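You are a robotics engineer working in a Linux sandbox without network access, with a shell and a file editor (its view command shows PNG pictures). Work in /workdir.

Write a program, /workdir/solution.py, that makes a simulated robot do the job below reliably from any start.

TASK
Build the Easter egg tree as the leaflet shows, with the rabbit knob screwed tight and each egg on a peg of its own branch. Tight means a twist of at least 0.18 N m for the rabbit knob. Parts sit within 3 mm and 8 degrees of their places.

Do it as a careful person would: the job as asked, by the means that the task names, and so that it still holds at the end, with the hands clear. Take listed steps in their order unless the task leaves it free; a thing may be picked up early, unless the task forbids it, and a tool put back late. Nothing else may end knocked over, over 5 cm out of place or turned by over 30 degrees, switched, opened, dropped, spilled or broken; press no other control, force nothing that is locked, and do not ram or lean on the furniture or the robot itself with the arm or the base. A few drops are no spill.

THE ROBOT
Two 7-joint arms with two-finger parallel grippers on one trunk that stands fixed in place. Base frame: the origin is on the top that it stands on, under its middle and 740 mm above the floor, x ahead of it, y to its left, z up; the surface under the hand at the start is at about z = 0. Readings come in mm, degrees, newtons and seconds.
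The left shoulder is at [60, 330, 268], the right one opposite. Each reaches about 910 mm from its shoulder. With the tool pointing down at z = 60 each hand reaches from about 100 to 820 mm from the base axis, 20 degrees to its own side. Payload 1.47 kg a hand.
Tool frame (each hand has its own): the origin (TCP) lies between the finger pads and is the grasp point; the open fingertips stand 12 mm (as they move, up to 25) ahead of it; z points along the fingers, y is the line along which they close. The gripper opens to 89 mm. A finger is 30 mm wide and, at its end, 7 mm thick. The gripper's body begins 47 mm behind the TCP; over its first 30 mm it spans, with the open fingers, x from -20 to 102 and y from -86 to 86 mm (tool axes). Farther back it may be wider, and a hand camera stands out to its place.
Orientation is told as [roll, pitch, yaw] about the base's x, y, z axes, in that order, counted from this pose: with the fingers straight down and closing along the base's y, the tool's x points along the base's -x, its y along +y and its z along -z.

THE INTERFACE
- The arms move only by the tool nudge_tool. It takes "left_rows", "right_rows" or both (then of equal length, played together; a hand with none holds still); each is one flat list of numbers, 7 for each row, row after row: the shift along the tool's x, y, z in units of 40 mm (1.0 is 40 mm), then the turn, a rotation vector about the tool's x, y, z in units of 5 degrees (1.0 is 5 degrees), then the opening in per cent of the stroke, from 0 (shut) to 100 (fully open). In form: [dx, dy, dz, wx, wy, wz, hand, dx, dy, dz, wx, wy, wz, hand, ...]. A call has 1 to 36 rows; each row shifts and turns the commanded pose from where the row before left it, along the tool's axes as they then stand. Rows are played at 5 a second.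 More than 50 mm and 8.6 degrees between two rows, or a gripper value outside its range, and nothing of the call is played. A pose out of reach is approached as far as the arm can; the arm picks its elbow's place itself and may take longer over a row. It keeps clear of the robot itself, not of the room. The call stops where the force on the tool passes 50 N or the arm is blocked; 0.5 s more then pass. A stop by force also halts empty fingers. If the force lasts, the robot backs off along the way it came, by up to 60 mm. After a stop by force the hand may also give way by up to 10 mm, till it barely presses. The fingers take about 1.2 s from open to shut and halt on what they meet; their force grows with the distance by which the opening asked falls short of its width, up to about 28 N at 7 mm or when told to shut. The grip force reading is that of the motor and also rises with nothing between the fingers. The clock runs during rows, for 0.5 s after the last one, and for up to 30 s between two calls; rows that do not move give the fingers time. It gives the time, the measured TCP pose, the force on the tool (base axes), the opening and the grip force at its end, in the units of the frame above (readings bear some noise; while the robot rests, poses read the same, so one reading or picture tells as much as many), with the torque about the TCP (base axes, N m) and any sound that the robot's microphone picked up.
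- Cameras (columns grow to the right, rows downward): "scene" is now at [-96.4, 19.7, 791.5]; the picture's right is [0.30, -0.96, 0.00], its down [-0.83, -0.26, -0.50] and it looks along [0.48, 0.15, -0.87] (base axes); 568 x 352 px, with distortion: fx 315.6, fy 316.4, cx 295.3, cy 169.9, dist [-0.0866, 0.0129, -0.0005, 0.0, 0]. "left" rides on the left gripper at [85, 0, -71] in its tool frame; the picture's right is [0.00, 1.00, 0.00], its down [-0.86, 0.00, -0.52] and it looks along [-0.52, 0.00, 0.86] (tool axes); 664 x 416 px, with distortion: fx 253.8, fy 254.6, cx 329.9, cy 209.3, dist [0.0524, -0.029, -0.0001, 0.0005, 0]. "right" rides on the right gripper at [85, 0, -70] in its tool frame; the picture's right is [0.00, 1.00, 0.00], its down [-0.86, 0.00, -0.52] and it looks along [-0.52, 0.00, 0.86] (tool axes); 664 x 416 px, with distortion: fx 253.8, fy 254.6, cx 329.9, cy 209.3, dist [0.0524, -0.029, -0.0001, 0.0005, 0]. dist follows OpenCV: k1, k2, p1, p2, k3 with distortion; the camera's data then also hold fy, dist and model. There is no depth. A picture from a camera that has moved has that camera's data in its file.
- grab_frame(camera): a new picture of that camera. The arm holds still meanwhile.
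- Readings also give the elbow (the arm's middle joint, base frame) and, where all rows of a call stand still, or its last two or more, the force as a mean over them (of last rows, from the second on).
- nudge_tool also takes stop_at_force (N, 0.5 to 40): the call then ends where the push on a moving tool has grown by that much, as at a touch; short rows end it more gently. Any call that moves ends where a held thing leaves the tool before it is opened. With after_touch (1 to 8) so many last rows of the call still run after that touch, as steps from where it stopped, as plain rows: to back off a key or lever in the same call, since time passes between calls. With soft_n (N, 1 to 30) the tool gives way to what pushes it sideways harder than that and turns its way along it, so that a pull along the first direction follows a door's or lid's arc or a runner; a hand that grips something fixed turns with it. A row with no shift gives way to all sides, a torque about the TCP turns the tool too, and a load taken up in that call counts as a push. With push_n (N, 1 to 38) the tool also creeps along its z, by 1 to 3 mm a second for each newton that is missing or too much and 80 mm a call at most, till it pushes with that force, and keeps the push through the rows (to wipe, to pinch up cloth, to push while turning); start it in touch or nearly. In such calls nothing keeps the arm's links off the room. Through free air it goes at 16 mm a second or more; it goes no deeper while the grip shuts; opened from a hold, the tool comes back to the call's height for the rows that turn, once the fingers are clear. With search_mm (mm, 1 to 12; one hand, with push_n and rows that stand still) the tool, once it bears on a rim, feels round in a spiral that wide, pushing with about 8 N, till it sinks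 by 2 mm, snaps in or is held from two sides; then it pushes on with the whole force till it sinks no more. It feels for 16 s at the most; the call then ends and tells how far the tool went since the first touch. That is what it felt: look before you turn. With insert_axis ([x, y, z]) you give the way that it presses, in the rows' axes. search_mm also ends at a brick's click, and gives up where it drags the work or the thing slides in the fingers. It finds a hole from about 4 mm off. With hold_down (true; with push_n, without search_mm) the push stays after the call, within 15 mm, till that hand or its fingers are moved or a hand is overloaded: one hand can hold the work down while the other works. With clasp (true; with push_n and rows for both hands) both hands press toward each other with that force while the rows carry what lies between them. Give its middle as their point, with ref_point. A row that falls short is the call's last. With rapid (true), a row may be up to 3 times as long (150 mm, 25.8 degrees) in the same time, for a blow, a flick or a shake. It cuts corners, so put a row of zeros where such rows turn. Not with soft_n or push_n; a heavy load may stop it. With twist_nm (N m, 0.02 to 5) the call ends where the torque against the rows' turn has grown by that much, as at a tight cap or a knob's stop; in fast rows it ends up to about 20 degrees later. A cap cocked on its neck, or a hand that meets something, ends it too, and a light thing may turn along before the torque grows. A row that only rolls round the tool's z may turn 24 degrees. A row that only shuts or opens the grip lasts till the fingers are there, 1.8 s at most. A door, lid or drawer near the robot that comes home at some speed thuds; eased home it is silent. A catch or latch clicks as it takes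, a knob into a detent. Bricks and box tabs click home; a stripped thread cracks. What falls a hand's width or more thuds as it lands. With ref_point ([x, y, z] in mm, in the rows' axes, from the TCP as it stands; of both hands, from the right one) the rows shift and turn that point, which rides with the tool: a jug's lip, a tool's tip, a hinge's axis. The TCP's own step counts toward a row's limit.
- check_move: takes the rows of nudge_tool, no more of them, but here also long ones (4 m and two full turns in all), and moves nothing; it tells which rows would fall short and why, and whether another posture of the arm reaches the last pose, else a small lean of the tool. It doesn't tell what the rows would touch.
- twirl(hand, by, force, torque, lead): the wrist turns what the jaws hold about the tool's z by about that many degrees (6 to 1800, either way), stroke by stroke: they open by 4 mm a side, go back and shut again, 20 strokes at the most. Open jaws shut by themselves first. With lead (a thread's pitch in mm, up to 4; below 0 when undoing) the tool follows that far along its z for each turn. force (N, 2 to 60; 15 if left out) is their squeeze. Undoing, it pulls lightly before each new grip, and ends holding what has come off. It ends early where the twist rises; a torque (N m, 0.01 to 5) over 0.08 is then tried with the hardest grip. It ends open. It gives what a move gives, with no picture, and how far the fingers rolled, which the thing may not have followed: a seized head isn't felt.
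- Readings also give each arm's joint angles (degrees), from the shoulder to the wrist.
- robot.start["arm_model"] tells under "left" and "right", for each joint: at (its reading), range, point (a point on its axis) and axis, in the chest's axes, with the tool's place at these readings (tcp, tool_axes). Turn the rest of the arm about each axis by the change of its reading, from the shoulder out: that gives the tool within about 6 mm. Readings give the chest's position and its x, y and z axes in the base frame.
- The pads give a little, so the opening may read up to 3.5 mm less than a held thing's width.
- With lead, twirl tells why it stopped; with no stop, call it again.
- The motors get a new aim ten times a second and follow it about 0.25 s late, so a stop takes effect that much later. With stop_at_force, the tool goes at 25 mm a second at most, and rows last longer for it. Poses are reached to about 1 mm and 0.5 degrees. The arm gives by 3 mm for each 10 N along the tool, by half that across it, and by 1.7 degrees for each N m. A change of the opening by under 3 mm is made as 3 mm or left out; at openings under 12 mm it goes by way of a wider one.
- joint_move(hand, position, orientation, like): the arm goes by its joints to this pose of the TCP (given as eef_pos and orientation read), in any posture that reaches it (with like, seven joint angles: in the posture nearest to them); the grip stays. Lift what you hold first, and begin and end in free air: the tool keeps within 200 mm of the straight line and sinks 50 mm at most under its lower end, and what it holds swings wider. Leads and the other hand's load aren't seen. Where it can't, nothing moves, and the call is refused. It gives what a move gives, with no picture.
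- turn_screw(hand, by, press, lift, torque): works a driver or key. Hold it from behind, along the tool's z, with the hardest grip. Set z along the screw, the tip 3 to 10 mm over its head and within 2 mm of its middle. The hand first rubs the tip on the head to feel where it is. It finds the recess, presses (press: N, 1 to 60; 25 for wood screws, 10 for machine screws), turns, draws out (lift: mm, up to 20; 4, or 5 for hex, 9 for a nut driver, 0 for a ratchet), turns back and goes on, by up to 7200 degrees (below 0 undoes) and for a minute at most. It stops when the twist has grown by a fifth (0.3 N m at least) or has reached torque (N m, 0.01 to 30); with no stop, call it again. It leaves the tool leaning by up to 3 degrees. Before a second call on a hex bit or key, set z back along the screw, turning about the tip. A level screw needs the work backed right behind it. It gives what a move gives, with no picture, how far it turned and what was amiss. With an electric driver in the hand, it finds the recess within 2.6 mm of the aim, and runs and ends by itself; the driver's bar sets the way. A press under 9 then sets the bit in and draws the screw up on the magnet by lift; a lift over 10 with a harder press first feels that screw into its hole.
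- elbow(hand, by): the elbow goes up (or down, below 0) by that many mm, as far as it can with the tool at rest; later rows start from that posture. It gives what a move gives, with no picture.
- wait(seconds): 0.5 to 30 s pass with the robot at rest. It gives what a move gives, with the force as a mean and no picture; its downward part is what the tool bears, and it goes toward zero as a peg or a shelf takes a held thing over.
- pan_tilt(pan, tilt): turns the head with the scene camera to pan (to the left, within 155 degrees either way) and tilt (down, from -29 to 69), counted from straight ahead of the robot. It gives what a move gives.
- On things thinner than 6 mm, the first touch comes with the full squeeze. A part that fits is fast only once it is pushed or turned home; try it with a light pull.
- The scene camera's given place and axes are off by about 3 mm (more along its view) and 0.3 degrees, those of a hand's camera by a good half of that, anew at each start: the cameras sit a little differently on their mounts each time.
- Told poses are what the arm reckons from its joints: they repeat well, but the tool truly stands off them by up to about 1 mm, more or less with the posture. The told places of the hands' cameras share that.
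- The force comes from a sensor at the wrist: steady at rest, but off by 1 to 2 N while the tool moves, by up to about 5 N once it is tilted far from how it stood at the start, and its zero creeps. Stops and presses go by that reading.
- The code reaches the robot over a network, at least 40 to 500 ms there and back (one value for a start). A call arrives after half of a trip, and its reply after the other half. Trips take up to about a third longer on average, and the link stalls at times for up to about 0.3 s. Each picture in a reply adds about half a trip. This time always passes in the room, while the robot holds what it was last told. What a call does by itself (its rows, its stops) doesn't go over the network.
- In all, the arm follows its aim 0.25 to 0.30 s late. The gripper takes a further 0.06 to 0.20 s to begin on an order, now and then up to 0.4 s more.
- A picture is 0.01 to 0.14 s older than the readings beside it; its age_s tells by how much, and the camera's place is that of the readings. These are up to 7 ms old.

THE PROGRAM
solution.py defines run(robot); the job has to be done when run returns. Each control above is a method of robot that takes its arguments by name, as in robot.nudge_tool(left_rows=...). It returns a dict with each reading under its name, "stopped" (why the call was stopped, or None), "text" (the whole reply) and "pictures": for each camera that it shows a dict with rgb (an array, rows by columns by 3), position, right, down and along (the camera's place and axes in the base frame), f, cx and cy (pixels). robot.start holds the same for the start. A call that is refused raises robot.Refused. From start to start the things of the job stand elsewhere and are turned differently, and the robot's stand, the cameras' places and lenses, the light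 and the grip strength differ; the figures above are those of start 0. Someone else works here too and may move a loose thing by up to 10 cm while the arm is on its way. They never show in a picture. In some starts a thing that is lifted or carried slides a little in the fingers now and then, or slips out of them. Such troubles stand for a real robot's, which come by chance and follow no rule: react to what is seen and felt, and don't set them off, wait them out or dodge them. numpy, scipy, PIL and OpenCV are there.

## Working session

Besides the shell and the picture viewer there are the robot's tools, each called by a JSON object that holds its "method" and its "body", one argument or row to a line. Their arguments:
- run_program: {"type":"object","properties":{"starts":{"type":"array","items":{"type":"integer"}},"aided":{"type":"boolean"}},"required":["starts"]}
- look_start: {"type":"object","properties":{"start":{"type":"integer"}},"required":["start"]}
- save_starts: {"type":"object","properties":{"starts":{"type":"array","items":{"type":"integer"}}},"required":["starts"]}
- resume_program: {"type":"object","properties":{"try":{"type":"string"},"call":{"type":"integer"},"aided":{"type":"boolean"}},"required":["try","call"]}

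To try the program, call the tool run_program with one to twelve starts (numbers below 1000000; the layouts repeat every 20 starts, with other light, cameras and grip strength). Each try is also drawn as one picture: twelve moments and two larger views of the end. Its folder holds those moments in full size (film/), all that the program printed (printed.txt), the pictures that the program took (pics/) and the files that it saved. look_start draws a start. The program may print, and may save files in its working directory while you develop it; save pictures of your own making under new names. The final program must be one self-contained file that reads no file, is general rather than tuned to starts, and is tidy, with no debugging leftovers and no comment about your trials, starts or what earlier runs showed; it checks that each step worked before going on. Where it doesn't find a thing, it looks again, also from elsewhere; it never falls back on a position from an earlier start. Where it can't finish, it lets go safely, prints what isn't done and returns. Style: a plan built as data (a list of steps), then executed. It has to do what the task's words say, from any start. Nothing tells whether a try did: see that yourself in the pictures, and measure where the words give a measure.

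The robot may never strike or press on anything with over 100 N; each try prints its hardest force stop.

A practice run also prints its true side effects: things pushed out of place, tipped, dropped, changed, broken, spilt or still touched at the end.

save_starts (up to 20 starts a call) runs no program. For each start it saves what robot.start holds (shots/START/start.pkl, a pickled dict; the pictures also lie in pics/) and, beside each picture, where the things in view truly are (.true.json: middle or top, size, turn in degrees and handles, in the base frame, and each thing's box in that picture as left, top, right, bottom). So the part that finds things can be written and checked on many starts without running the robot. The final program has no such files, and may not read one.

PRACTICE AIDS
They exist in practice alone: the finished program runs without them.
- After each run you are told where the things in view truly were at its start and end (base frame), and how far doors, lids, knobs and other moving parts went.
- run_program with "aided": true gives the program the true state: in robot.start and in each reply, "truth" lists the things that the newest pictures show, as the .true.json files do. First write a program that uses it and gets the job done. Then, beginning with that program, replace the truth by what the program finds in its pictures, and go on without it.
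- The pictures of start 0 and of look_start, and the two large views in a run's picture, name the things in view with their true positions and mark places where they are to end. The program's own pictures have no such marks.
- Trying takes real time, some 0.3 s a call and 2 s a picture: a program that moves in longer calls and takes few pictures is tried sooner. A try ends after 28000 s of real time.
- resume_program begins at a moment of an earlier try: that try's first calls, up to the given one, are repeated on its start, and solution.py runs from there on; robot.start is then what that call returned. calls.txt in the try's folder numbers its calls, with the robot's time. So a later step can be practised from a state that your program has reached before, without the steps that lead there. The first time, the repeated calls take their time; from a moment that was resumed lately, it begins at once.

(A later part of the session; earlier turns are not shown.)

```bash
cd /workdir/dev; ls; wc -l p[0-9]*.py; cat p5_arm.py p7_robot.py
```

```text
_r.py
base.py
bias3.pkl
build.sh
catch.pkl
debug.py
det3.txt
det4.txt
det5.txt
det_new.txt
det_old.txt
drop.py
drop2.py
drop3.py
e1.py
e2.py
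e3.py
e4.py
e5.py
e6.py
e7.py
e8.py
e9.py
ed.py
eggs.pkl
final_v1.py
lg.sh
lib.py
m.py
mo.py
old1
old2
old3
old4
old5
old6
old7
old8
old9
oldlib.py
p0_head.py
p1_geom.py
p2_parts.py
p3_view.py
p4_hand.py
p5_arm.py
p6_find.py
p7_robot.py
p8_plan.py
p90_cell.py
p91_job.py
pl.sh
plan_a.txt
plan_all.txt
plan_b.txt
pv.py
r.py
r2.py
reg0.txt
reg1.txt
reg2.txt
reg3.txt
reg4.txt
reg5.txt
reg6.txt
res.sh
t_arm.py
t_bias.py
t_bias2.py
t_bias3.py
t_cal.py
t_cal2.py
t_cal3.py
t_catch.py
t_col.py
t_col2.py
t_det.py
t_det2.py
t_dim.py
t_dim2.py
t_dim3.py
t_dir.py
t_egg.py
t_egg2.py
t_egg3.py
t_egg4.py
t_egg5.py
t_ex.py
t_fing.py
t_fing2.py
t_fit.py
t_foot.py
t_half.py
t_id.py
t_id2.py
t_k.py
t_k2.py
t_k3.py
t_kin.py
t_kn.py
t_leaf.py
t_leaf2.py
t_load.py
t_load2.py
t_map.py
t_mv.py
t_pegs.py
t_plan.py
t_pole.py
t_prop.py
t_prop2.py
t_prop3.py
t_reg.py
t_rel.py
t_show.py
t_slide.py
t_st.py
t_tree.py
t_tree2.py
t_unused.py
t_up.py
t_wall.py
t_why.py
t_x.py
tools.py
vt.py
why.py
    19 p0_head.py
   115 p1_geom.py
   129 p2_parts.py
   263 p3_view.py
    67 p4_hand.py
   148 p5_arm.py
   344 p6_find.py
   155 p7_robot.py
   390 p8_plan.py
   291 p90_cell.py
   281 p91_job.py
  2202 total
# ---------------------------------------------------------------- the arms' geometry

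def tool_pose(position, facing, lean=0.0):
    """The tool with its camera toward the heading `facing`; a lean above 0 tips the hand toward the camera."""
    return pose(position, turn((0, 0, facing)) @ turn((0, lean, 0)) * (1, -1, -1))


def facing_of(T):
    return heading(T[:3, 1]) + 90


def lean_of(T):
    return math.degrees(math.atan2(-T[2, 0], -T[2, 2]))


class Chain:
    """The joints of one arm. The methods take many postures at once, as rows of angles."""

    def __init__(self, model, chest):
        self.points = apply(chest, model["point"])
        self.axes = unit(np.array(model["axis"]) @ chest[:3, :3].T)
        self.rest = np.array(model["at"])
        self.rest_tool = chest @ pose(model["tcp"], nearest_rotation(model["tool_axes"]).T)
        self.low, self.high = np.array(model["range"]).T
        self.shoulder, self.sense = self.points[0], np.sign(self.axes[0, 2])
        self.twists = np.zeros((7, 4, 4))
        self.twists[:, :3, :3] = np.cross(np.eye(3), self.axes[:, None])
        self.twists[:, :3, 3] = np.cross(self.points, self.axes)

    def forward(self, joints):
        """The tool's pose, and a point on each joint's axis with its direction."""
        a = np.radians(joints - self.rest).T[..., None, None]
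        twists = self.twists[:, None]
        steps = np.eye(4) + np.sin(a) * twists + (1 - np.cos(a)) * (twists @ twists)
        links = np.stack(list(itertools.accumulate(steps, np.matmul)), 1)
        points = (links[..., :3, :3] @ self.points[..., None])[..., 0] + links[..., :3, 3]
        return links[:, -1] @ self.rest_tool, points, (links[..., :3, :3] @ self.axes[..., None])[..., 0]

    def toward(self, joints, targets, rounds):
        """The postures that reach the targets by the least turning of joints, and whether they do."""
        for _ in range(rounds):
            tool, points, axes = self.forward(joints)
            jacobian = np.concatenate([np.cross(axes, tool[:, None, :3, 3] - points) / 1000, axes], -1)
            swing = Rotation.from_matrix(targets[:, :3, :3] @ tool[:, :3, :3].swapaxes(1, 2)).as_rotvec()
            miss = np.c_[(targets[:, :3, 3] - tool[:, :3, 3]) / 1000, swing]
            pull = np.linalg.solve(jacobian.swapaxes(1, 2) @ jacobian + 1e-5 * np.eye(6), miss[..., None])
            step = np.degrees(jacobian @ pull)[..., 0]
            joints = joints + step * np.minimum(1, 25 / (np.abs(step).max(1, keepdims=True) + 1e-9))
        return joints, np.abs(step).max(1) < 1.5

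    def plain(self, targets, swivel=0.0):
        """The postures at the targets with the elbow up, or swung aside by `swivel`."""
        seeds = []
        for T in targets:
            azimuth = self.polar(shifted(T, -200 * T[:3, 2]))[1]
            roll = wrapped(facing_of(T) - azimuth)
            seeds.append([self.sense * azimuth - swivel, 0, swivel, 120, 0, 60, -self.sense * roll])
        return self.toward(np.array(seeds), np.array(targets), 14)

    def follow(self, joints, path):
        """The postures that the arm passes on a path, or None if it cannot keep to it."""
        postures = [np.asarray(joints, float)]
        for T in path:
            joints, reached = self.toward(postures[-1][None], T[None], 2)
            if not reached[0] or self.slack(joints)[0] < 0 or np.abs(joints[0] - postures[-1]).max() > 22:
                return None
            postures.append(joints[0])
        return np.array(postures)

    def slack(self, joints):
        """How many degrees are left before a joint comes near its stop or the arm near full stretch."""
        return np.minimum(np.minimum(joints - self.low, self.high - joints).min(-1) - 5, joints[..., 3] - 32)

    def polar(self, T):
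        """A tool pose as distance and azimuth from the shoulder, height, facing from that azimuth, and lean."""
        offset = T[:2, 3] - self.shoulder[:2]
        return np.array([np.linalg.norm(offset), heading(offset), T[2, 3], wrapped(facing_of(T) - heading(offset)),
                         lean_of(T)])

    def from_polar(self, distance, azimuth, height, roll, lean):
        position = apply(spun(azimuth, (*self.shoulder[:2], 0)), (distance, 0, height))
        return tool_pose(position, azimuth + roll, lean)

    def path(self, waypoints, stride=36.0):
        """Poses through the waypoints, a stride apart at most, that swing round the shoulder."""
        poses = []
        for a, b in itertools.pairwise(waypoints):
            start, end = self.polar(a), self.polar(b)
            change = end - start
            if abs(change[3]) > 330:
                change[3] = wrapped(change[3])
            length = math.hypot(change[0], change[2], math.radians(change[1]) * max(start[0], end[0]))
            count = math.ceil(max(length, 4.6 * math.hypot(change[1] + change[3], change[4])) / stride)
            poses += [self.from_polar(*(start + change * k / count)) for k in range(1, count)] + [b]
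        return poses

    def balls(self, joints):
        """Balls that cover the links from the upper arm to the wrist."""
        _, points, _ = self.forward(joints)
        spans = [(0, 2, 0.5, 72), (0, 2, 0.8, 72), (2, 3, 0.5, 92), (3, 4, 0.25, 72), (3, 4, 0.5, 64), (3, 4, 0.75, 60),
                 (4, 5, 0, 62)]
        balls = [np.c_[points[:, a] + share * (points[:, b] - points[:, a]), np.full(len(points), radius)]
                 for a, b, share, radius in spans]
        tool = self.forward(joints)[0]
        balls += [np.c_[tool[:, :3, 3] - back * tool[:, :3, 2], np.full(len(points), 46)] for back in (190, 245)]
        return np.stack(balls, 1)

    def column_balls(self):
        """Balls that cover the arm's foot and column, with the room that the robot keeps round them."""
        return np.array([(*self.shoulder[:2], z, 67) for z in np.linspace(10, self.shoulder[2], 9)])

    def resting_balls(self, joints):
        """Balls that cover the shoulder's housing and the links, with the room that the robot keeps round them."""
        axis = self.forward(joints[None])[2][0, 1] * self.sense
        housing = [(*(self.shoulder + out * axis + up * Z), 68) for out, up in ((35, 0), (70, 0), (60, 60), (25, 90))]
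        return np.r_[housing, self.balls(joints[None])[0] + (0, 0, 0, 20)]


def hand_boxes(opening):
    return [*finger_boxes(opening), *BODY_BOXES, *CAMERA_BOXES]


class Obstacles:
    """What a hand has to keep clear of: balls, large boxes and the table."""

    def __init__(self, balls, boxes):
        self.balls, self.boxes = np.concatenate([np.zeros((0, 4)), *balls]), boxes

    def gaps(self, tools, boxes):
        """For each box riding on the tool, its least distance from anything over these poses."""
        tools, points = np.array(tools), corners(boxes)
        local = (self.balls[:, :3] - tools[:, None, :3, 3]) @ tools[:, :3, :3]
        radii = np.broadcast_to(self.balls[:, 3], local.shape[:2])
        outside = np.maximum(points.min((0, 1)) - local, local - points.max((0, 1))).max(-1)
        near = outside - radii < 30
        gaps = (box_gaps(local[near], boxes) - radii[near]).min(1, initial=30)
        points = points[:, None] @ tools[:, :3, :3].swapaxes(1, 2) + tools[:, None, :3, 3]
        return np.minimum(gaps, np.minimum(box_gaps(points, self.boxes).min(0), points[..., 2] + 1).min((1, 2)))

    def arm_gap(self, chain, postures):
        """For each posture, the least distance of the arm's links from anything but its own base."""
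        links = chain.balls(postures)
        others = self.balls[np.linalg.norm(self.balls[:, :2] - chain.shoulder[:2], axis=1) > 60]
        apart = cdist(links[..., :3].reshape(-1, 3), others[:, :3]) - others[:, 3]
        gaps = np.minimum(apart.min(1).reshape(links.shape[:2]), box_gaps(links[..., :3], self.boxes).min(0))
        return (np.minimum(gaps, links[..., 2]) - links[..., 3]).min(1)


# ---------------------------------------------------------------- driving an arm

FINGER_ROOM = 15.0
EMPTY_GRIP = 18.0
# The flange of an arm and the plugs behind it, counted from the table under the shoulder.
BASE_BOXES = [box((-72, -72, 0), (72, 72, 25)), box((-120, -35, 0), (0, 35, 75))]


class Trouble(Exception):
    """Something went wrong that calls for a new look and another attempt."""


def nearest_on(path, T):
    """The pose on a path that lies nearest to T."""
    poses = [pose(a[:3, 3] + share * (b[:3, 3] - a[:3, 3]), turn(share * turn_between(a, b)) @ a[:3, :3])
             for a, b in itertools.pairwise(path) for share in np.linspace(0, 1, 9)]
    return min(poses, key=lambda P: separation(P, T))


class Hand:
    """One arm with its gripper and camera.

    `tool` is the measured pose and `aim` the commanded one; `load` is the held part, posed in the tool's frame.
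    """

    def __init__(self, robot, side):
        start = robot.start
        self.robot, self.side = robot, side
        self.chain = Chain(start["arm_model"][side], pose(start["chest position"], np.array(start["chest axes"]).T))
        self.read(start)
        self.aim, self.grip, self.load = self.tool, FULL_OPENING, None
        self.mount = calibrate(View(start["pictures"][side]), self.tool, self.opening)

    def read(self, reply):
        value = {name: reply[f"{self.side}_{name}"]
                 for name in ("eef_pos", "orientation", "joint angles", "gripper_width", "force")}
        axes = Rotation.from_euler("xyz", value["orientation"], degrees=True).as_matrix() @ DOWN
        self.tool = pose(value["eef_pos"], axes)
        self.joints, self.opening = np.array(value["joint angles"]), value["gripper_width"]
        self.force = np.array(value["force"])

    def call(self, name, **arguments):
        try:
            reply = getattr(self.robot, name)(**arguments)
        except self.robot.Refused as refusal:
            raise Trouble(f"{name} was refused: {refusal}") from None
        self.read(reply)
        return reply

    def rows(self, path):
        rows = []
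        for a, b in itertools.pairwise([self.aim, *path]):
            step = inverse(a) @ b
            rows.append([*step[:3, 3] / 40, *turn_between(np.eye(4), step) / 5, 100 * self.grip / FULL_OPENING])
        return np.array(rows)

    def play(self, path, **options):
        """Plays a path; gives the reason if it was stopped."""
        for k in range(0, len(path), 36):
            part = path[k:k + 36]
            reply = self.call("nudge_tool", **{self.side + "_rows": self.rows(part).ravel().tolist()}, **options)
            if reply["stopped"]:
                self.aim = nearest_on([self.aim, *part], self.tool)
                return reply["stopped"]
            self.aim = part[-1]
        return None

    def travel(self, path):
        """Plays a path through free air and comes to rest at its end."""
        stopped = self.play([*path, path[-1]])
        self.check_load()
        if stopped or separation(self.tool, path[-1]) > 6:
            self.aim = self.tool
            raise Trouble(f"the {self.side} hand did not arrive: {stopped or 'out of reach'}")

    def go(self, *waypoints, stride=36.0):
        self.travel(self.chain.path([self.aim, *waypoints], stride))

    def shift(self, by):
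        self.go(shifted(self.aim, by), stride=20)

    def feel(self, legs, force):
        """Moves gently along (pose, stride) legs, making up for the arm's lag; tells whether it touched something."""
        path = [self.aim]
        for goal, stride in legs:
            trimmed = pose(goal[:3, 3] + (self.aim[:3, 3] - self.tool[:3, 3]) * (1, 1, 0),
                           turn(turn_between(self.tool, self.aim)) @ goal[:3, :3])
            path += self.chain.path([path[-1], trimmed], stride)
        stopped = self.play(path[1:], stop_at_force=force)
        self.check_load()
        return stopped is not None

    def swing(self, goal, posture):
        """Takes the empty hand by its joints to a pose high above everything."""
        orientation = Rotation.from_matrix(goal[:3, :3] @ DOWN).as_euler("xyz", degrees=True)
        for _ in range(3):
            with contextlib.suppress(Trouble):
                self.call("joint_move", hand=self.side, position=goal[:3, 3].tolist(), orientation=orientation.tolist(),
                          like=posture.tolist())
                self.aim = self.tool
                break
        if separation(self.tool, goal) > 10:
            raise Trouble(f"the {self.side} arm did not swing round")

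        self.grip = opening
        self.play([self.aim, self.aim])

    def twirl(self, degrees, torque):
        """One stroke of the wrist on a screw with a pitch of 1 mm; tells whether the twist rose to the torque."""
        reply = self.call("twirl", hand=self.side, by=degrees, force=20, torque=torque, lead=1.0)
        self.aim = self.tool
        return "rose to the torque" in reply["text"]

    def twist(self, degrees, torque, push):
        """Slowly turns what lies between the fingers, pressing it down; tells whether the twist rose to the torque."""
        opening = self.grip
        self.set_grip(0)
        stopped = self.play([self.aim @ spun(max(turned, 0)) for turned in range(-4, degrees, 4)],
                            push_n=push, twist_nm=torque)
        self.aim = self.tool
        self.set_grip(opening)
        return "torque" in (stopped or "")

    def check_load(self):
        if self.load and self.opening < EMPTY_GRIP:
            part = self.let_go()
            raise Trouble(f"the {part.kind} slipped out of the {self.side} hand")

    def let_go(self):
        """Opens the fingers a little, and gives the part where it was held."""
        part, self.load = Thing(self.load.kind, self.tool @ self.load.pose, 300), None
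        self.set_grip(part.shape.width + FINGER_ROOM)
        return part

    def holding_at(self, target):
        """The nearest tool pose that puts the load at the target."""
        part = self.tool @ self.load.pose
        axis = np.cross(part[:3, 2], target[:3, 2])
        axes = turn(unit(axis) * angle(part[:3, 2], target[:3, 2])) @ part[:3, :3]
        if self.load.shape.spins is not ALL_ROUND:
            axes = min((target[:3, :3], (target @ spun(180))[:3, :3]), key=lambda R: angle(R[:, 0], part[:3, 0]))
        return pose(target[:3, 3], axes) @ inverse(self.load.pose)

    def boxes(self):
        return [*hand_boxes(self.opening), *self.load.boxes] if self.load else hand_boxes(self.grip)

    def screens(self, own_camera):
        """Boxes round the arm, where they may hide things from a camera."""
        links = np.r_[self.chain.column_balls()[1::2], self.chain.resting_balls(self.joints)[:-2]] - (0, 0, 0, 17)
        hand = [*finger_boxes(self.opening, 1.0), *BODY_BOXES, *([] if own_camera else CAMERA_BOXES)]
        base = moved_boxes(pose(self.chain.shoulder * (1, 1, 0)), BASE_BOXES)
        return [*base, *(box(b[:3] - 0.8 * b[3], b[:3] + 0.8 * b[3]) for b in links), *moved_boxes(self.tool, hand)]
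```

```bash
cd /workdir/dev; cat p8_plan.py
```

```text
# ---------------------------------------------------------------- choosing grasps and ways

# A hand comes straight down to a grasp, or `slanting` along its fingers. It waits at the shift `lift` from its pick,
# and at the height `rise` above its place.
Grasp = namedtuple("Grasp", "pose cost slanting", defaults=(False,))
Approach = namedtuple("Approach", "cost tool roll lift")
Move = namedtuple("Move", "cost hand thing grasp pick lift place rise aside gate posture", defaults=(None, None))

SAFE_HEIGHT = 360.0
SET_DOWN_RISE, HOVER = 60.0, 22.0
ROOMY, CRAMPED = 24.0, 7.0
HANDY = (290.0, 540.0)
SWIVELS = (0, 40, -40)
PARKINGS = (60, 135, 100)
SIDE_STEPS = [np.zeros(3),
              *(apply(spun(direction), (far, 0, far / 3)) for far in (30, 80) for direction in range(0, 360, 45))]
TREE_ROOM, SITE_ROOM = 200.0, 80.0
# Where the hand is while it sets an egg on one of the outermost pegs, in the foot's frame.
OVER_PEGS = np.array([(115, 0, 136), (-115, 0, 136), (0, 94, 184), (0, -94, 184)])


def grasp(shape, height, bite, lean=0.0, offset=0.0, cost=0.0):
    """A grasp in the part's frame, with the fingertips `bite` past a point at that height and offset."""
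    return Grasp(tool_pose((offset, 0, height), 0, lean) @ pose((0, 0, bite - fingertip(shape.width))), cost)


def fitting_grasps(kind):
    """The grasps by which a part can be put on the tree, the best first."""
    shape = SHAPES[kind]
    if shape.family == "branch":
        offsets = [x for x in (0, 20, 42, 58, 76, 88) if x < BRANCH_LENGTHS[kind] / 2 - 18]
        return [grasp(shape, 7, 4.5, offset=x, cost=x / 30) for x in offsets]
    if shape.family == "bead":
        return [grasp(shape, 18, 9), grasp(shape, 21, 8, 41, cost=2)]
    if shape.family == "egg":
        return [grasp(shape, 20, 8, lean, cost=abs(lean) / 8) for lean in (0, 10, -12, 20, -25, 30, 38, -38)]
    return [grasp(shape, 13, 8)]


def handling_grasps(thing, stand_up):
    """The grasps by which a part can be moved on the table, or stood up if it lies on its side."""
    shape = thing.shape
    if shape.family == "branch":
        offsets = [x for x in (0, 25, -25, 50, -50, 80, -80) if abs(x) < BRANCH_LENGTHS[thing.kind] / 2 - 18]
        return [grasp(shape, 7 + abs(lean) / 6, 4.5 - abs(lean) / 15, lean, x, abs(x) / 30 + abs(lean) / 8)
                for x in offsets for lean in (0, -25, 25, -40, 40)]
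    if thing.upright:
        return [grasp(shape, max(shape.middle, 17), 6, lean, cost=abs(lean) / 10)
                for lean in (0, -15, 15, -30, 30, 42, -45, -58)]
    if stand_up:
        return [grasp(shape, max(shape.middle, 18), 3, lean, cost=cost)
                for lean, cost in ((-55, 0), (-60, 0.5), (35, 1), (-65, 1.5), (30, 2))]
    offsets = (0,) if shape.family == "egg" else (0, 12, -9)
    return [grasp(shape, shape.middle + along, 6, lean, cost=abs(abs(lean) - 90) / 10 + abs(along) / 4)
            for lean in (90, -90, 70, -70, 110, -110, 45, -135) for along in offsets]


def straddles(branch):
    """The grasps that put the open fingers to both sides of a toppled branch."""
    direction, tips = heading(branch.pose[:3, 0]), pose((0, 0, 1 - fingertip(branch.shape.width + FINGER_ROOM)))
    return [Grasp(inverse(branch.pose) @ tool_pose(apply(branch.pose, (x, 0, 7)), direction + spin, lean) @ tips,
                  abs(x) / 30 + abs(lean) / 8)
            for x in (0, 25, -25, 50, -50, 70, -70) if abs(x) < peg_reach(branch.kind) - 22
            for spin in (0, 180) for lean in (0, 30, -30)]


def sweep(T):
    """The shifts by which straddling fingers tip a branch back from a toppled pose; they rise, lest it slide."""
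    forward = -unit(T[:3, 2] * (1, 1, 0))
    return [far * forward + up * Z for far, up in ((8, 0), (30, 12), (44, 12))]


def crowding(gaps):
    """The cost of the gaps between the hand's boxes and other things."""
    return np.inf if gaps.min() < 2 else float((np.maximum(14 - gaps, 0) ** 2).sum() / 60)


def straight(T, shift, stride=14):
    return [shifted(T, share * shift) for share in np.linspace(0, 1, 2 + int(np.linalg.norm(shift) / stride))]


def column(T, step):
    """Poses that lead a step aside from T, and then straight up above everything."""
    return [shifted(T, step / 2), *straight(shifted(T, step), max(SAFE_HEIGHT - 30 - T[2, 3], 0) * Z, 22)]


def lift_off(thing, tool, slanting):
    """The shift from a grasp to where the hand waits, with the fingertips well over the part."""
    top = (thing.balls[:, 2] + thing.balls[:, 3]).max()
    height = max(top, 36) + 36 - apply(tool, (0, 0, fingertip(thing.shape.width)))[2]
    return height * (tool[:3, 2] / tool[2, 2] if slanting else Z)


def varied(moves):
    """The moves in their order, leaving out those whose pick or place has come up twice already."""
    uses = Counter()
    for move in moves:
        ends = [id(move.pick), id(move.place)]
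        if max(uses[end] for end in ends) < 2:
            uses.update(ends)
            yield move


def blind_spots(tool, middle, lift, boxes):
    """How many of two spots are hidden from a waiting hand's camera: one at a part's place, one between the fingers."""
    eye = apply(tool, CAMERA_PLACE) + lift
    toward = unit((eye - middle) * (1, 1, 0))
    return crosses(middle - 6 * Z + np.array([12 * toward, 20 * toward + lift]), eye, boxes).sum()


@functools.cache
def parking(chain, aside):
    """The pose and the posture in which an arm waits, turned outward by that angle."""
    park = chain.from_polar(430, aside * np.sign(chain.shoulder[1]), SAFE_HEIGHT + 30, 0, 0)
    return park, chain.plain([park])[0][0]


class Planner:
    """Finds out which hand can take a part where, and by which way.

    The idle arm waits turned `aside`; `failed` moves count against their like.
    """

    def __init__(self, table, hands):
        self.table, self.hands = table, hands
        self.aside, self.failed = PARKINGS[0], []

    def obstacles(self, hand=None, but=None):
        """All that is in the way of a hand; with no hand given, only what stands still."""
        balls = [thing.balls for thing in self.table.things(but)] + [h.chain.column_balls() for h in self.hands]
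        if hand:
            other = next(h for h in self.hands if h is not hand)
            park, posture = parking(other.chain, self.aside)
            balls += [other.chain.resting_balls(posture), moved_balls(park, HAND_BALLS)]
        return Obstacles(balls, [*self.table.fixtures, *MAST_BOXES, box((-200, -45, 390), (-10, 45, 850))])

    def parts(self):
        """The obstacles that the robot does not keep clear of by itself."""
        return Obstacles([thing.balls for thing in self.table.things()], self.table.fixtures)

    def doubt(self, hand, tool):
        return sum(3 for move in self.failed for T in (move.pick, move.place) if move.hand is hand
                   and np.linalg.norm(T[:3, 3] - tool[:3, 3]) < 15 and np.linalg.norm(turn_between(T, tool)) < 25)

    def approaches(self, thing, poses, hold, rise=None):
        """For each hand, the ways in which it can come down to a grasp of a part at one of these poses."""
        shape, still, screens = thing.shape, self.obstacles(but=thing), self.table.boxes(but=thing)
        boxes, clear = hand_boxes(shape.width + FINGER_ROOM), []
        for T, spin in itertools.product(poses, shape.spins):
            tool, middle = T @ spun(spin) @ hold.pose, apply(T, (0, 0, shape.middle))
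            if abs(tool[2, 1]) < 0.1 and tool[2, 2] < -0.35 and (tool[2, 2] > -0.93 or not hold.slanting):
                lift = rise * Z if rise else lift_off(thing, tool, hold.slanting)
                cost = crowding(still.gaps(straight(tool, lift), boxes))
                if cost < np.inf:
                    cost += 3 * blind_spots(tool, middle, lift, screens) + np.linalg.norm(middle - thing.middle) / 400
                    clear.append((cost, tool, lift))
        result = {hand: [] for hand in self.hands}
        for hand in self.hands if clear else ():
            ends = [end for _, tool, lift in clear for end in (tool, shifted(tool, lift))]
            strains = self.strain(hand, ends, self.obstacles(hand, thing)).reshape(-1, 2).max(1)
            ways = (Approach(cost + strain + self.doubt(hand, tool), tool, hand.chain.polar(tool)[3], lift)
                    for (cost, tool, lift), strain in zip(clear, strains) if strain < np.inf)
            result[hand] = sorted(ways, key=lambda a: a.cost)
        return result

    @staticmethod
    def strain(hand, tools, obstacles):
        """For each tool pose, the cost of the arm's coming near its stops or near other things."""
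        least = np.full(len(tools), np.inf)
        for swivel in SWIVELS:
            todo = np.flatnonzero(least > 3)
            if todo.size:
                postures, reached = hand.chain.plain(np.array(tools)[todo], swivel)
                slack, gap = hand.chain.slack(postures), obstacles.arm_gap(hand.chain, postures)
                cost = (np.maximum(25 - slack, 0) + np.maximum(25 - gap, 0)) / 8 + np.abs(postures[:, 6]) / 400
                cost[~reached | (slack < 0) | (gap < 0)] = np.inf
                least[todo] = np.minimum(least[todo], cost + abs(swivel) / 30)
        return least

    @staticmethod
    def way_out(T, boxes, obstacles):
        """The pose beside T from which the hand has the most room to go straight up, that room, and if it will do."""
        enough = min(ROOMY, obstacles.gaps([T], boxes).min())
        best, most = T, -np.inf
        for step in SIDE_STEPS:
            room = min(enough, obstacles.gaps(column(T, step), boxes).min())
            if room > most + 2:
                best, most = shifted(T, step), room
                if most > enough - 2:
                    break
        return best, most, most > np.clip(enough - 2, 1, CRAMPED)

    def paths(self, hand, start, goal, boxes, obstacles, choosy=False):
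        """Clear paths between two poses: the lowest, the lowest at a handy distance from the shoulder, a high one."""
        chain = hand.chain
        ends, rooms, will_do = zip(*(self.way_out(T, boxes, obstacles) for T in (start, goal)))
        if choosy and not all(will_do):
            return
        levels = range(int(min(start[2, 3], goal[2, 3])), 420, 45)
        for span, heights in (((0, 1000), levels), (HANDY, levels), (HANDY, [SAFE_HEIGHT])):
            for level in heights:
                over = [chain.from_polar(np.clip(distance, *span), azimuth, max(height, level), roll, lean)
                        for distance, azimuth, height, roll, lean in map(chain.polar, ends)]
                waypoints = [start, ends[0], *over, ends[1], goal]
                if obstacles.gaps(chain.path(waypoints, 18), boxes).min() >= min(rooms) - 4:
                    yield chain.path(waypoints, 36 if min(rooms) > 15 else 24)
                    break

    @staticmethod
    def route(hand, joints, paths, obstacles):
        """The first of the paths that the arm can follow with its links clear, and its last posture; or None."""
        for path in paths:
            postures = hand.chain.follow(joints, path)
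            if postures is not None and obstacles.arm_gap(hand.chain, postures).min() > 0:
                return path, postures[-1]
        return None

    def way(self, hand, goal):
        """A path on which a hand can take its load from where it is to a pose, or None."""
        around = self.obstacles(hand)
        found = self.route(hand, hand.joints, self.paths(hand, hand.aim, goal, hand.boxes(), around), around)
        return found and found[0]

    def gate(self, hand, T):
        """A roomy pose high over T, or more toward the front, from which the hand comes down to it."""
        distance, azimuth, _, roll, _ = hand.chain.polar(T)
        around, boxes = self.obstacles(hand), hand_boxes(FULL_OPENING)
        for share in (1, 0.9, 0.8, 0.7, 0.6):
            gate = hand.chain.from_polar(np.clip(distance, *HANDY), share * azimuth, SAFE_HEIGHT, roll, 0)
            if around.gaps([gate], boxes).min() > 25:
                break
        return gate

    def ways_up(self, hand):
        """Paths that take a hand up, each from where it then is: the planned way, else a step aside and straight up."""
        if path := self.way(hand, self.gate(hand, hand.tool)):
            yield path
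        around, boxes = self.obstacles(hand), hand.boxes()
        for step in sorted(SIDE_STEPS, key=lambda s: -around.gaps(column(hand.aim, s), boxes).min() // 5):
            if not step.any() or self.parts().gaps(column(hand.aim, step), boxes).min() > 2:
                yield hand.chain.path([hand.aim, *column(hand.aim, step)], 22)

    def rehearse(self, move):
        """Goes through a whole move in thought; gives it with the posture to begin in, or None."""
        hand, chain, shape = move.hand, move.hand.chain, move.thing.shape
        around = self.obstacles(hand, move.thing)
        over_pick, over_place = shifted(move.pick, move.lift), shifted(move.place, move.rise * Z)
        loaded = [*hand_boxes(shape.width), *moved_boxes(inverse(move.grasp), shape.boxes)]
        gate = self.gate(hand, over_pick)
        legs = [self.paths(hand, gate, over_pick, hand_boxes(shape.width + FINGER_ROOM), self.obstacles(hand), True),
                [chain.path([over_pick, move.pick, over_pick])],
                self.paths(hand, over_pick, over_place, loaded, around, True),
                [chain.path([over_place, move.place, over_place])]]
        for swivel, *attempt in zip(SWIVELS, *(itertools.tee(leg, len(SWIVELS)) for leg in legs)):
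            (posture,), (reached,) = chain.plain([gate], swivel)
            way = reached and (None, posture)
            for paths in attempt:
                way = way and self.route(hand, way[1], paths, around)
            if way:
                return move._replace(gate=gate, posture=posture)
        return None

    def best_move(self, thing, grasps, targets, rise):
        """The easiest move that takes a part to one of the target poses, coming down on it from `rise` above."""
        best, before = None, self.aside
        spots = np.array([T[:2, 3] for T in (thing.pose, *targets[:1])])
        by_a_shoulder = cdist(spots, [hand.chain.shoulder[:2] for hand in self.hands]).min() < 270
        for self.aside in PARKINGS if by_a_shoulder else PARKINGS[:1]:
            best = self.better_move(best, thing, grasps, targets, rise)
        self.aside = before
        return best

    def better_move(self, best, thing, grasps, targets, rise):
        """A move that is easier than the best so far, or else that one."""
        for hold in sorted(grasps, key=lambda g: g.cost):
            if best and best.cost < hold.cost + np.linalg.norm(best.place[:3, 3] - thing.middle) / 400 + 1.5:
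                break
            picks = self.approaches(thing, [thing.pose], hold)
            places = self.approaches(thing, targets if any(picks.values()) else [], hold, rise)
            for hand in sorted(self.hands, key=lambda h: sum(a.cost for a in picks[h][:1] + places[h][:1])):
                moves = [Move(hold.cost + a.cost + b.cost + abs(a.roll - b.roll) / 200, hand, thing, hold.pose,
                              a.tool, a.lift, b.tool, rise, self.aside) for a in picks[hand] for b in places[hand]]
                moves = sorted((m for m in moves if not best or m.cost < best.cost - 0.3), key=lambda m: m.cost)
                best = next(filter(None, map(self.rehearse, itertools.islice(varied(moves), 8))), best)
        return best

    def free_spots(self, thing):
        """Roomy places on the table, the handiest first."""
        grid = np.array([(x, y, 0.0) for x in range(130, 520, 25) for y in range(-560, 561, 25)])
        around = self.obstacles(but=thing)
        room = np.minimum((cdist(grid[:, :2], around.balls[:, :2]) - around.balls[:, 3]).min(1),
                          np.minimum(box_gaps(grid + 20 * Z, around.boxes).min(0), self.table.inset(grid) - 40))
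        room[np.linalg.norm(grid - self.table.foot.pose[:3, 3], axis=1) < TREE_ROOM] = 0
        reach = np.array([np.linalg.norm(grid[:, :2] - hand.chain.shoulder[:2], axis=1) for hand in self.hands])
        merit = (np.minimum(room, 110) - np.maximum(np.abs(reach - 420) - 150, 0).sum(0) / 5
                 - np.linalg.norm(grid - thing.middle, axis=1) / 25)
        spots = []
        for k in np.argsort(-merit):
            if room[k] > 35 and all(np.linalg.norm(grid[k] - spot) > 70 for spot in spots):
                spots.append(grid[k])
        return spots[:8]

    def resting_poses(self, thing, upright):
        """Poses in which a part could be set down on the table."""
        shape, around = thing.shape, self.obstacles(but=thing)
        if upright:
            turns = range(0, 180, 20) if shape.family == "branch" else (0,)
            poses = [spun(degrees, spot) for spot in self.free_spots(thing) for degrees in turns]
        else:
            poses = [lying(shape, spot, degrees) for spot in self.free_spots(thing) for degrees in range(0, 360, 30)]
        return [T for T in poses if around.gaps([shifted(T, 12 * Z)], shape.boxes).min() > 12]

    def way_down(self, hand):
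        """A tool pose, with a clear way to it, in which the hand's load rests on the table; or None.

        If the load has slid, the fingertips may have to meet the table a little before it does.
        """
        part, roll = Thing(hand.load.kind, hand.tool @ hand.load.pose), hand.chain.polar(hand.tool)[3]
        for spare, upright in itertools.product((0, 12), (True, False) if part.shape.spins is ALL_ROUND else (True,)):
            poses = [shifted(T, spare * Z) for T in self.resting_poses(part, upright)]
            places = self.approaches(part, poses, Grasp(inverse(hand.load.pose), 0), SET_DOWN_RISE)[hand]
            for place in sorted(places, key=lambda a: a.cost + abs(a.roll - roll) / 100)[:10]:
                if self.way(hand, shifted(place.tool, (SET_DOWN_RISE - spare) * Z)):
                    return shifted(place.tool, -spare * Z)
        return None

    def shift_move(self, thing, target=None, rise=None, depth=2):
        """A move on the table that stands a part up if it can; with a target, one after which it can get there."""
        if thing.toppled:
            return self.best_move(thing, straddles(thing), [shifted(thing.pose, sweep(thing.pose)[-1])], SET_DOWN_RISE)
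        for stand_up in (True,) if thing.upright else (True, False)[:depth]:
            poses = [T for T in self.resting_poses(thing, stand_up)
                     if stand_up != thing.upright or flat_distance(T, thing.pose) > 60]
            grasps = [g._replace(cost=g.cost + 4 * slanting, slanting=slanting)
                      for g in handling_grasps(thing, stand_up) for slanting in (False, True)]
            for _ in range(4):
                move = self.best_move(thing, grasps, poses, SET_DOWN_RISE)
                if move is None:
                    break
                if target is None or self.leads_on(move, target, rise):
                    return move
                poses = [T for T in poses if flat_distance(T, move.place @ inverse(move.grasp)) > 5]
        return None

    def leads_on(self, move, target, rise):
        thing, before = move.thing, move.thing.pose
        thing.pose = move.place @ inverse(move.grasp)
        onward = (self.best_move(thing, fitting_grasps(thing.kind), [target], rise) if thing.upright
                  else self.shift_move(thing, target, rise, 1))
        thing.pose = before
        return onward is not None

    def hemmed_in(self, thing, place):
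        """Whether a part lies so near the tree that it cannot be taken from there to its place with ease."""
        if np.linalg.norm((thing.middle - self.table.foot.middle)[:2]) > TREE_ROOM - 20:
            return False
        move = thing.upright and self.best_move(thing, fitting_grasps(thing.kind), [self.table.target(place)],
                                                tip_height(place) + HOVER)
        return not move or move.cost > 9

    def in_the_way(self, places):
        """The loose parts that will be hemmed in by the tree when their turn comes."""
        later = copy.copy(self.table)
        later.built = dict(later.built)
        for k, place in enumerate(places):
            later.loose = [thing for thing in later.loose if any(thing.kind == p.kind for p in places[k:])]
            yield from (thing for thing in later.loose
                        if thing.kind == place.kind and Planner(later, self.hands).hemmed_in(thing, place))
            later.add(place)

    def site_room(self, T):
        """The room for the hand over the outermost pegs, were the foot at this pose."""
        spots, columns = apply(T, OVER_PEGS), np.concatenate([hand.chain.column_balls() for hand in self.hands])
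        return min((cdist(spots, columns[:, :3]) - columns[:, 3]).min(),
                   box_gaps(spots, [*self.table.fixtures, *MAST_BOXES]).min())

    def foot_move(self):
        """A short move that takes the foot away from a cramped site; None if there is no need or no way."""
        foot = self.table.foot
        if self.site_room(foot.pose) > SITE_ROOM:
            return None
        around = self.obstacles(but=foot)
        steps = itertools.product((0, 12, -12, 24, -24), (20, 42), range(0, 360, 30))
        ways = ([shifted(foot.pose @ spun(share * degrees), apply(spun(direction), (share * far, 0, 12)))
                 for share in (0.5, 1)] for degrees, far, direction in steps)
        sites = [shifted(way[-1], -12 * Z) for way in ways if around.gaps(way, foot.shape.boxes).min() > 8]
        site = max([foot.pose, *sites], key=self.site_room)
        return self.best_move(foot, [grasp(foot.shape, POST_TOP - 16, 10)], [site], HOVER)
```

```bash
cd /workdir/dev; cat p90_cell.py
```

```text
# ---------------------------------------------------------------- looking at parts and carrying them

# Where the hands' cameras look from, as (distance, azimuth, roll) about the shoulder, outward counted positive.
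VIEWPOINTS = ((330, 0, 0), (330, -45, 0), (330, 40, 0), (280, -70, 60), (500, 0, 150), (540, -25, 0), (480, 35, 90),
              (560, -40, -70))


def slides(load):
    """Poses to which a held part may have slid between the fingers, the nearest first."""
    steps = itertools.product((0, 3.5, -3.5, 7, -7, 11, -11), (0, 4, -4, 8, 12), (0, 3, -3, 7, -7, 12, -12))
    for x, z, tilt in sorted(steps, key=np.linalg.norm):
        yield pose((x, 0, z), turn((0, tilt, 0))) @ load.pose


def grasp_like(move, T):
    """The tool pose that grasps the part of a move at pose T, turned most nearly as in the move."""
    return min((T @ spun(spin) @ move.grasp for spin in move.thing.shape.spins),
               key=lambda tool: np.linalg.norm(turn_between(tool, move.pick)))


class Workplace:
    """The two hands, what they know of the table, and the handling of single parts."""

    def __init__(self, robot):
        self.robot = robot
        self.hands = [Hand(robot, side) for side in ("left", "right")]
        self.tones = {}
        self.table = self.planner = self.move = None

    def view(self, picture, hand=None):
        view = View(picture)
        if hand:
            view.camera = hand.tool @ hand.mount
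        view.screens = [*MAST_BOXES, *(b for h in self.hands for b in h.screens(own_camera=h is hand))]
        if hand not in self.tones:
            self.tones[hand] = table_tone(view)
        view.table_tone = self.tones[hand]
        return view

    def look(self, hand=None):
        """A new view from a hand's camera, or from the head's."""
        camera = hand.side if hand else "scene"
        return self.view(self.robot.grab_frame(camera=camera)["pictures"][camera], hand)

    def find_table(self):
        """Finds the leaflet, which tells where the table is, and the parts that show without moving an arm."""
        pictures = self.robot.start["pictures"]
        views = [self.view(pictures["scene"]), *(self.view(pictures[hand.side], hand) for hand in self.hands)]
        for pan in (0, 25, -25, 0):
            leaflet = find_leaflet(views)
            if leaflet is not None:
                self.table = Table(leaflet)
                self.planner = Planner(self.table, self.hands)
                for view in views:
                    self.table.observe(view)
                return
            self.robot.pan_tilt(pan=pan, tilt=45)
            views.append(self.look())
        raise Trouble("the leaflet is not in sight")

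    def overview(self):
        """The head's view with both arms out of the way."""
        self.park_both()
        self.robot.pan_tilt(pan=0, tilt=62)
        return self.look()

    def viewpoints(self, variation):
        """The views of the hands' cameras from one place after another."""
        for (distance, azimuth, roll), hand in itertools.product(VIEWPOINTS, self.hands):
            outward = np.sign(hand.chain.shoulder[1])
            spot = hand.chain.from_polar(distance, outward * (azimuth + variation), SAFE_HEIGHT, outward * roll, 0)
            self.swing_to(hand, spot, hand.chain.plain([spot])[0][0])
            yield self.look(hand)

    def refined(self, thing, view, point, sigma, spins, reaches):
        """The pose of a level part of the tree, measured most exactly at one point of it; None if it is not there."""
        loads = [b for hand in self.hands if hand.load for b in moved_boxes(hand.tool, hand.load.boxes)]
        boxes = [*self.table.boxes(but=thing), *loads]
        found = best_fit(fit(view, thing.pose @ spun(spin), thing.shape, sigma, boxes, reach)
                         for spin in spins for reach in reaches)
        if found is None:
            return None
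        level = spun(heading(found.pose[:3, 0]), thing.pose[:3, 3])
        return shifted(level, (apply(found.pose, point) - apply(level, point)) * (1, 1, 0))

    def measure_tree(self, view):
        """Measures the foot, by its colour first, since the plate's upper and lower edge look alike."""
        for _ in range(3):
            found = self.refined(self.table.foot, view, (0, 0, POST_TOP), (5, 5, 0.7, 0.2, 0.2, 4),
                                 (0, 8, -8, 16, -16), (20, 2.5))
            if found is None:
                raise Trouble("the foot is not where it was seen")
            settled = flat_distance(found, self.table.foot.pose) < 3
            self.table.move_tree(Thing("foot", found))
            if settled:
                return

    def measure_place(self, place, view):
        """Measures the tree, and the branch that a place is on, which has some play on the post."""
        self.measure_tree(view)
        if place.on:
            branch, peg = self.table.carrier(place), (place.end * peg_reach(place.on), 0, PEG_TOP)
            found = self.refined(branch, view, peg, (1.5, 1.5, 0.7, 0.5, 0.5, 2), (0, 2, -2, 4, -4), (2.5, 10, 20))
            if found is not None:
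                branch.pose = found

    def measure_load(self, hand, view):
        """Finds out how the part sits between the fingers; tells whether it could."""
        own, boxes = view.seen_from(hand.tool), moved_boxes(inverse(hand.tool), self.table.boxes())
        fits = (fit(own, T, hand.load.shape, (3, 0.5, 1.5, 0.5, 1.5, 0.5), boxes) for T in slides(hand.load))
        weighed = (f._replace(support=f.support - 0.012 * separation(f.pose, hand.load.pose)) for f in fits)
        found = best_fit(weighed, 0.42)
        if found:
            hand.load.pose = found.pose
        return found is not None

    def drive(self, hand, goal):
        """Takes a hand and its load to a pose by a clear way."""
        path = self.planner.way(hand, goal)
        if path is None:
            raise Trouble(f"there is no clear way for the {hand.side} hand")
        hand.travel(path)

    def withdraw(self, hand):
        """Draws a hand back from a pick, or straight up, till it is clear of the parts or as far as it gets."""
        with contextlib.suppress(Trouble):
            for _ in range(8):
                if self.planner.parts().gaps(straight(hand.tool, 30 * Z), hand.boxes()).min() > 15:
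                    return
                at_pick = self.move and separation(hand.tool, self.move.pick) < np.linalg.norm(self.move.lift)
                hand.shift(30 * (unit(self.move.lift) if at_pick else Z))

    def rise(self, hand):
        """Takes a hand up to where it can swing round freely, by the first way that it can keep to."""
        ways = self.planner.ways_up(hand)
        while hand.tool[2, 3] < SAFE_HEIGHT - 55:
            path = next(ways, None)
            if path is None:
                raise Trouble(f"the {hand.side} hand cannot get up")
            with contextlib.suppress(Trouble):
                hand.travel(path)

    def park(self, hand, aside=PARKINGS[0]):
        park, posture = parking(hand.chain, aside)
        if np.abs(hand.joints - posture).max() > 5:
            self.rise(hand)
            hand.swing(park, posture)

    def by_height(self):
        """The hands, the lower first: it may be in the way of the other arm."""
        return sorted(self.hands, key=lambda hand: hand.tool[2, 3])

    def park_both(self):
        for hand in self.by_height():
            self.park(hand)
        self.planner.aside = PARKINGS[0]

    def swing_to(self, hand, gate, posture, aside=PARKINGS[0]):
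        """Swings a hand to a pose high over the table, with the other arm turned aside by that angle."""
        if {aside, self.planner.aside} != {PARKINGS[0]}:
            self.park_both()
        self.park(next(other for other in self.hands if other is not hand), aside)
        self.planner.aside = aside
        self.rise(hand)
        hand.swing(gate, posture)

    def approach(self, move):
        """Brings the hand over the part of a move, wide open if there is room."""
        hand, self.move = move.hand, move
        self.swing_to(hand, move.gate, move.posture, move.aside)
        hand.grip = move.thing.shape.width + FINGER_ROOM
        self.drive(hand, shifted(move.pick, move.lift))
        first_stretch = straight(hand.aim, -20 * unit(move.lift))
        if self.planner.obstacles(hand).gaps(first_stretch, finger_boxes(FULL_OPENING)).min() > 12:
            hand.set_grip(FULL_OPENING)

    def close_in(self, move, part, tool):
        """Lowers the fingers to both sides of a part."""
        hand, waiting = move.hand, shifted(tool, move.lift)
        hand.grip = part.shape.width + FINGER_ROOM
        if self.planner.obstacles(but=part).gaps(straight(tool, move.lift), hand_boxes(hand.grip)).min() < 1:
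            raise Trouble(f"there is no room to take the {part.kind}")
        hand.go(waiting, shifted(waiting, -20 * unit(move.lift)), stride=12)
        if hand.feel([(tool, 5), (tool, 5)], 5):
            raise Trouble(f"the hand touched something beside the {part.kind}")

    def reach(self, move):
        """Goes to the part, looks at it closely and lowers the fingers round it; gives it and the tool's pose."""
        thing = move.thing
        self.approach(move)
        shown = self.table.observe(self.look(move.hand), thing.middle, 220)
        part = next((t for t in shown if t.kind == thing.kind and np.linalg.norm(t.middle - thing.middle) < 18), None)
        if part is None:
            self.table.forget(thing)
            raise Trouble(f"the {thing.kind} is not where it was seen")
        tool = grasp_like(move, part.pose)
        if np.linalg.norm(turn_between(tool, move.pick)) > 20:
            raise Trouble(f"the {thing.kind} lies otherwise than it seemed")
        self.close_in(move, part, tool)
        return part, tool

    def pick(self, move):
        hand, (part, tool) = move.hand, self.reach(move)
        hand.set_grip(0)
        if abs(hand.opening - part.shape.width + 1.5) > 4.5:
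            hand.set_grip(part.shape.width + FINGER_ROOM)
            raise Trouble(f"the fingers did not close on the {part.kind}")
        self.table.loose.remove(part)
        hand.load = Thing(part.kind, inverse(hand.tool) @ tool @ inverse(move.grasp))
        hand.load.pose[1, 3] = 0
        hand.shift(move.lift)

    def set_down(self, hand, place):
        """Sets the load down on the table, with the tool near a pose; a branch that stands on its pegs is tipped."""
        target = place @ hand.load.pose
        self.drive(hand, shifted(place, SET_DOWN_RISE * Z))
        known = self.measure_load(hand, self.look(hand))
        seat = hand.holding_at(target)
        legs = [(45, 5), (5, 4 if known else 2), (-2, 1.2)]
        hand.feel([(shifted(seat, height * Z), stride) for height, stride in legs], 2.5)
        part = hand.let_go()
        part.pose = target
        self.table.loose.append(part)
        if part.shape.family == "branch" and hand.tool[2, 3] > seat[2, 3] + 4:
            hand.feel([(shifted(hand.aim, by), 3) for by in sweep(rolled(target, 125))], 4)
        hand.shift((SET_DOWN_RISE + 15) * Z)

    def roll_back(self, move):
        """Tips a toppled branch toward its underside, and looks how it has come to lie."""
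        hand, (part, tool) = move.hand, self.reach(move)
        hand.feel([(shifted(tool, by), 3) for by in sweep(part.pose)], 4)
        self.table.loose.remove(part)
        hand.shift(move.lift)
        self.table.observe(self.overview())

    def shift(self, move):
        if move.thing.toppled:
            self.roll_back(move)
        else:
            self.pick(move)
            self.set_down(move.hand, move.place)

    def shift_foot(self, move):
        """Takes the foot by its post and sets it down a little way off."""
        hand, foot = move.hand, move.thing
        self.approach(move)
        self.measure_tree(self.look(hand))
        tool, place = (grasp_like(move, T) for T in (foot.pose, move.place @ inverse(move.grasp)))
        self.close_in(move, foot, tool)
        hand.set_grip(0)
        try:
            hand.go(shifted(tool, 8 * Z), shifted(place, 8 * Z), stride=4)
            hand.feel([(shifted(place, -2 * Z), 1.2)], 5)
        finally:
            self.table.move_tree(Thing("foot", spun(heading(hand.tool[:3, 1]) - 90, hand.tool[:3, 3] * (1, 1, 0))))
            hand.set_grip(foot.shape.width + FINGER_ROOM)
        hand.shift(move.lift)
        self.measure_tree(self.look(hand))

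    def set_aside(self, hand):
        place = self.planner.way_down(hand)
        if place is None:
            raise Trouble(f"there is no place to set the {hand.load.kind} down")
        self.set_down(hand, place)

    def lower(self, hand):
        """Takes the load straight down till it touches something, and lets go."""
        hand.feel([(shifted(hand.aim, -hand.aim[2, 3] * Z), 2.5)], 3)
        self.table.loose.append(hand.let_go())

    def fetch(self, kind, target, rise):
        """Gets a part into a hand and `rise` above a target pose, first moving it on the table if need be."""
        for _ in range(4):
            parts = [thing for thing in self.table.loose if thing.kind == kind]
            if not parts:
                raise Trouble(f"no {kind} is in sight")
            moves = [self.planner.best_move(t, fitting_grasps(kind), [target], rise) for t in parts if t.upright]
            move = min(filter(None, moves), key=lambda m: m.cost, default=None)
            if move:
                self.pick(move)
                self.drive(move.hand, shifted(move.place, rise * Z))
                return move.hand
            shifts = itertools.chain((self.planner.shift_move(t, target, rise) for t in parts),
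                                     map(self.planner.shift_move, [*self.table.neighbours(parts), *parts]))
            move = next(filter(None, shifts), None)
            if move is None:
                break
            self.shift(move)
        raise Trouble(f"no hand can take the {kind} to its place")
```

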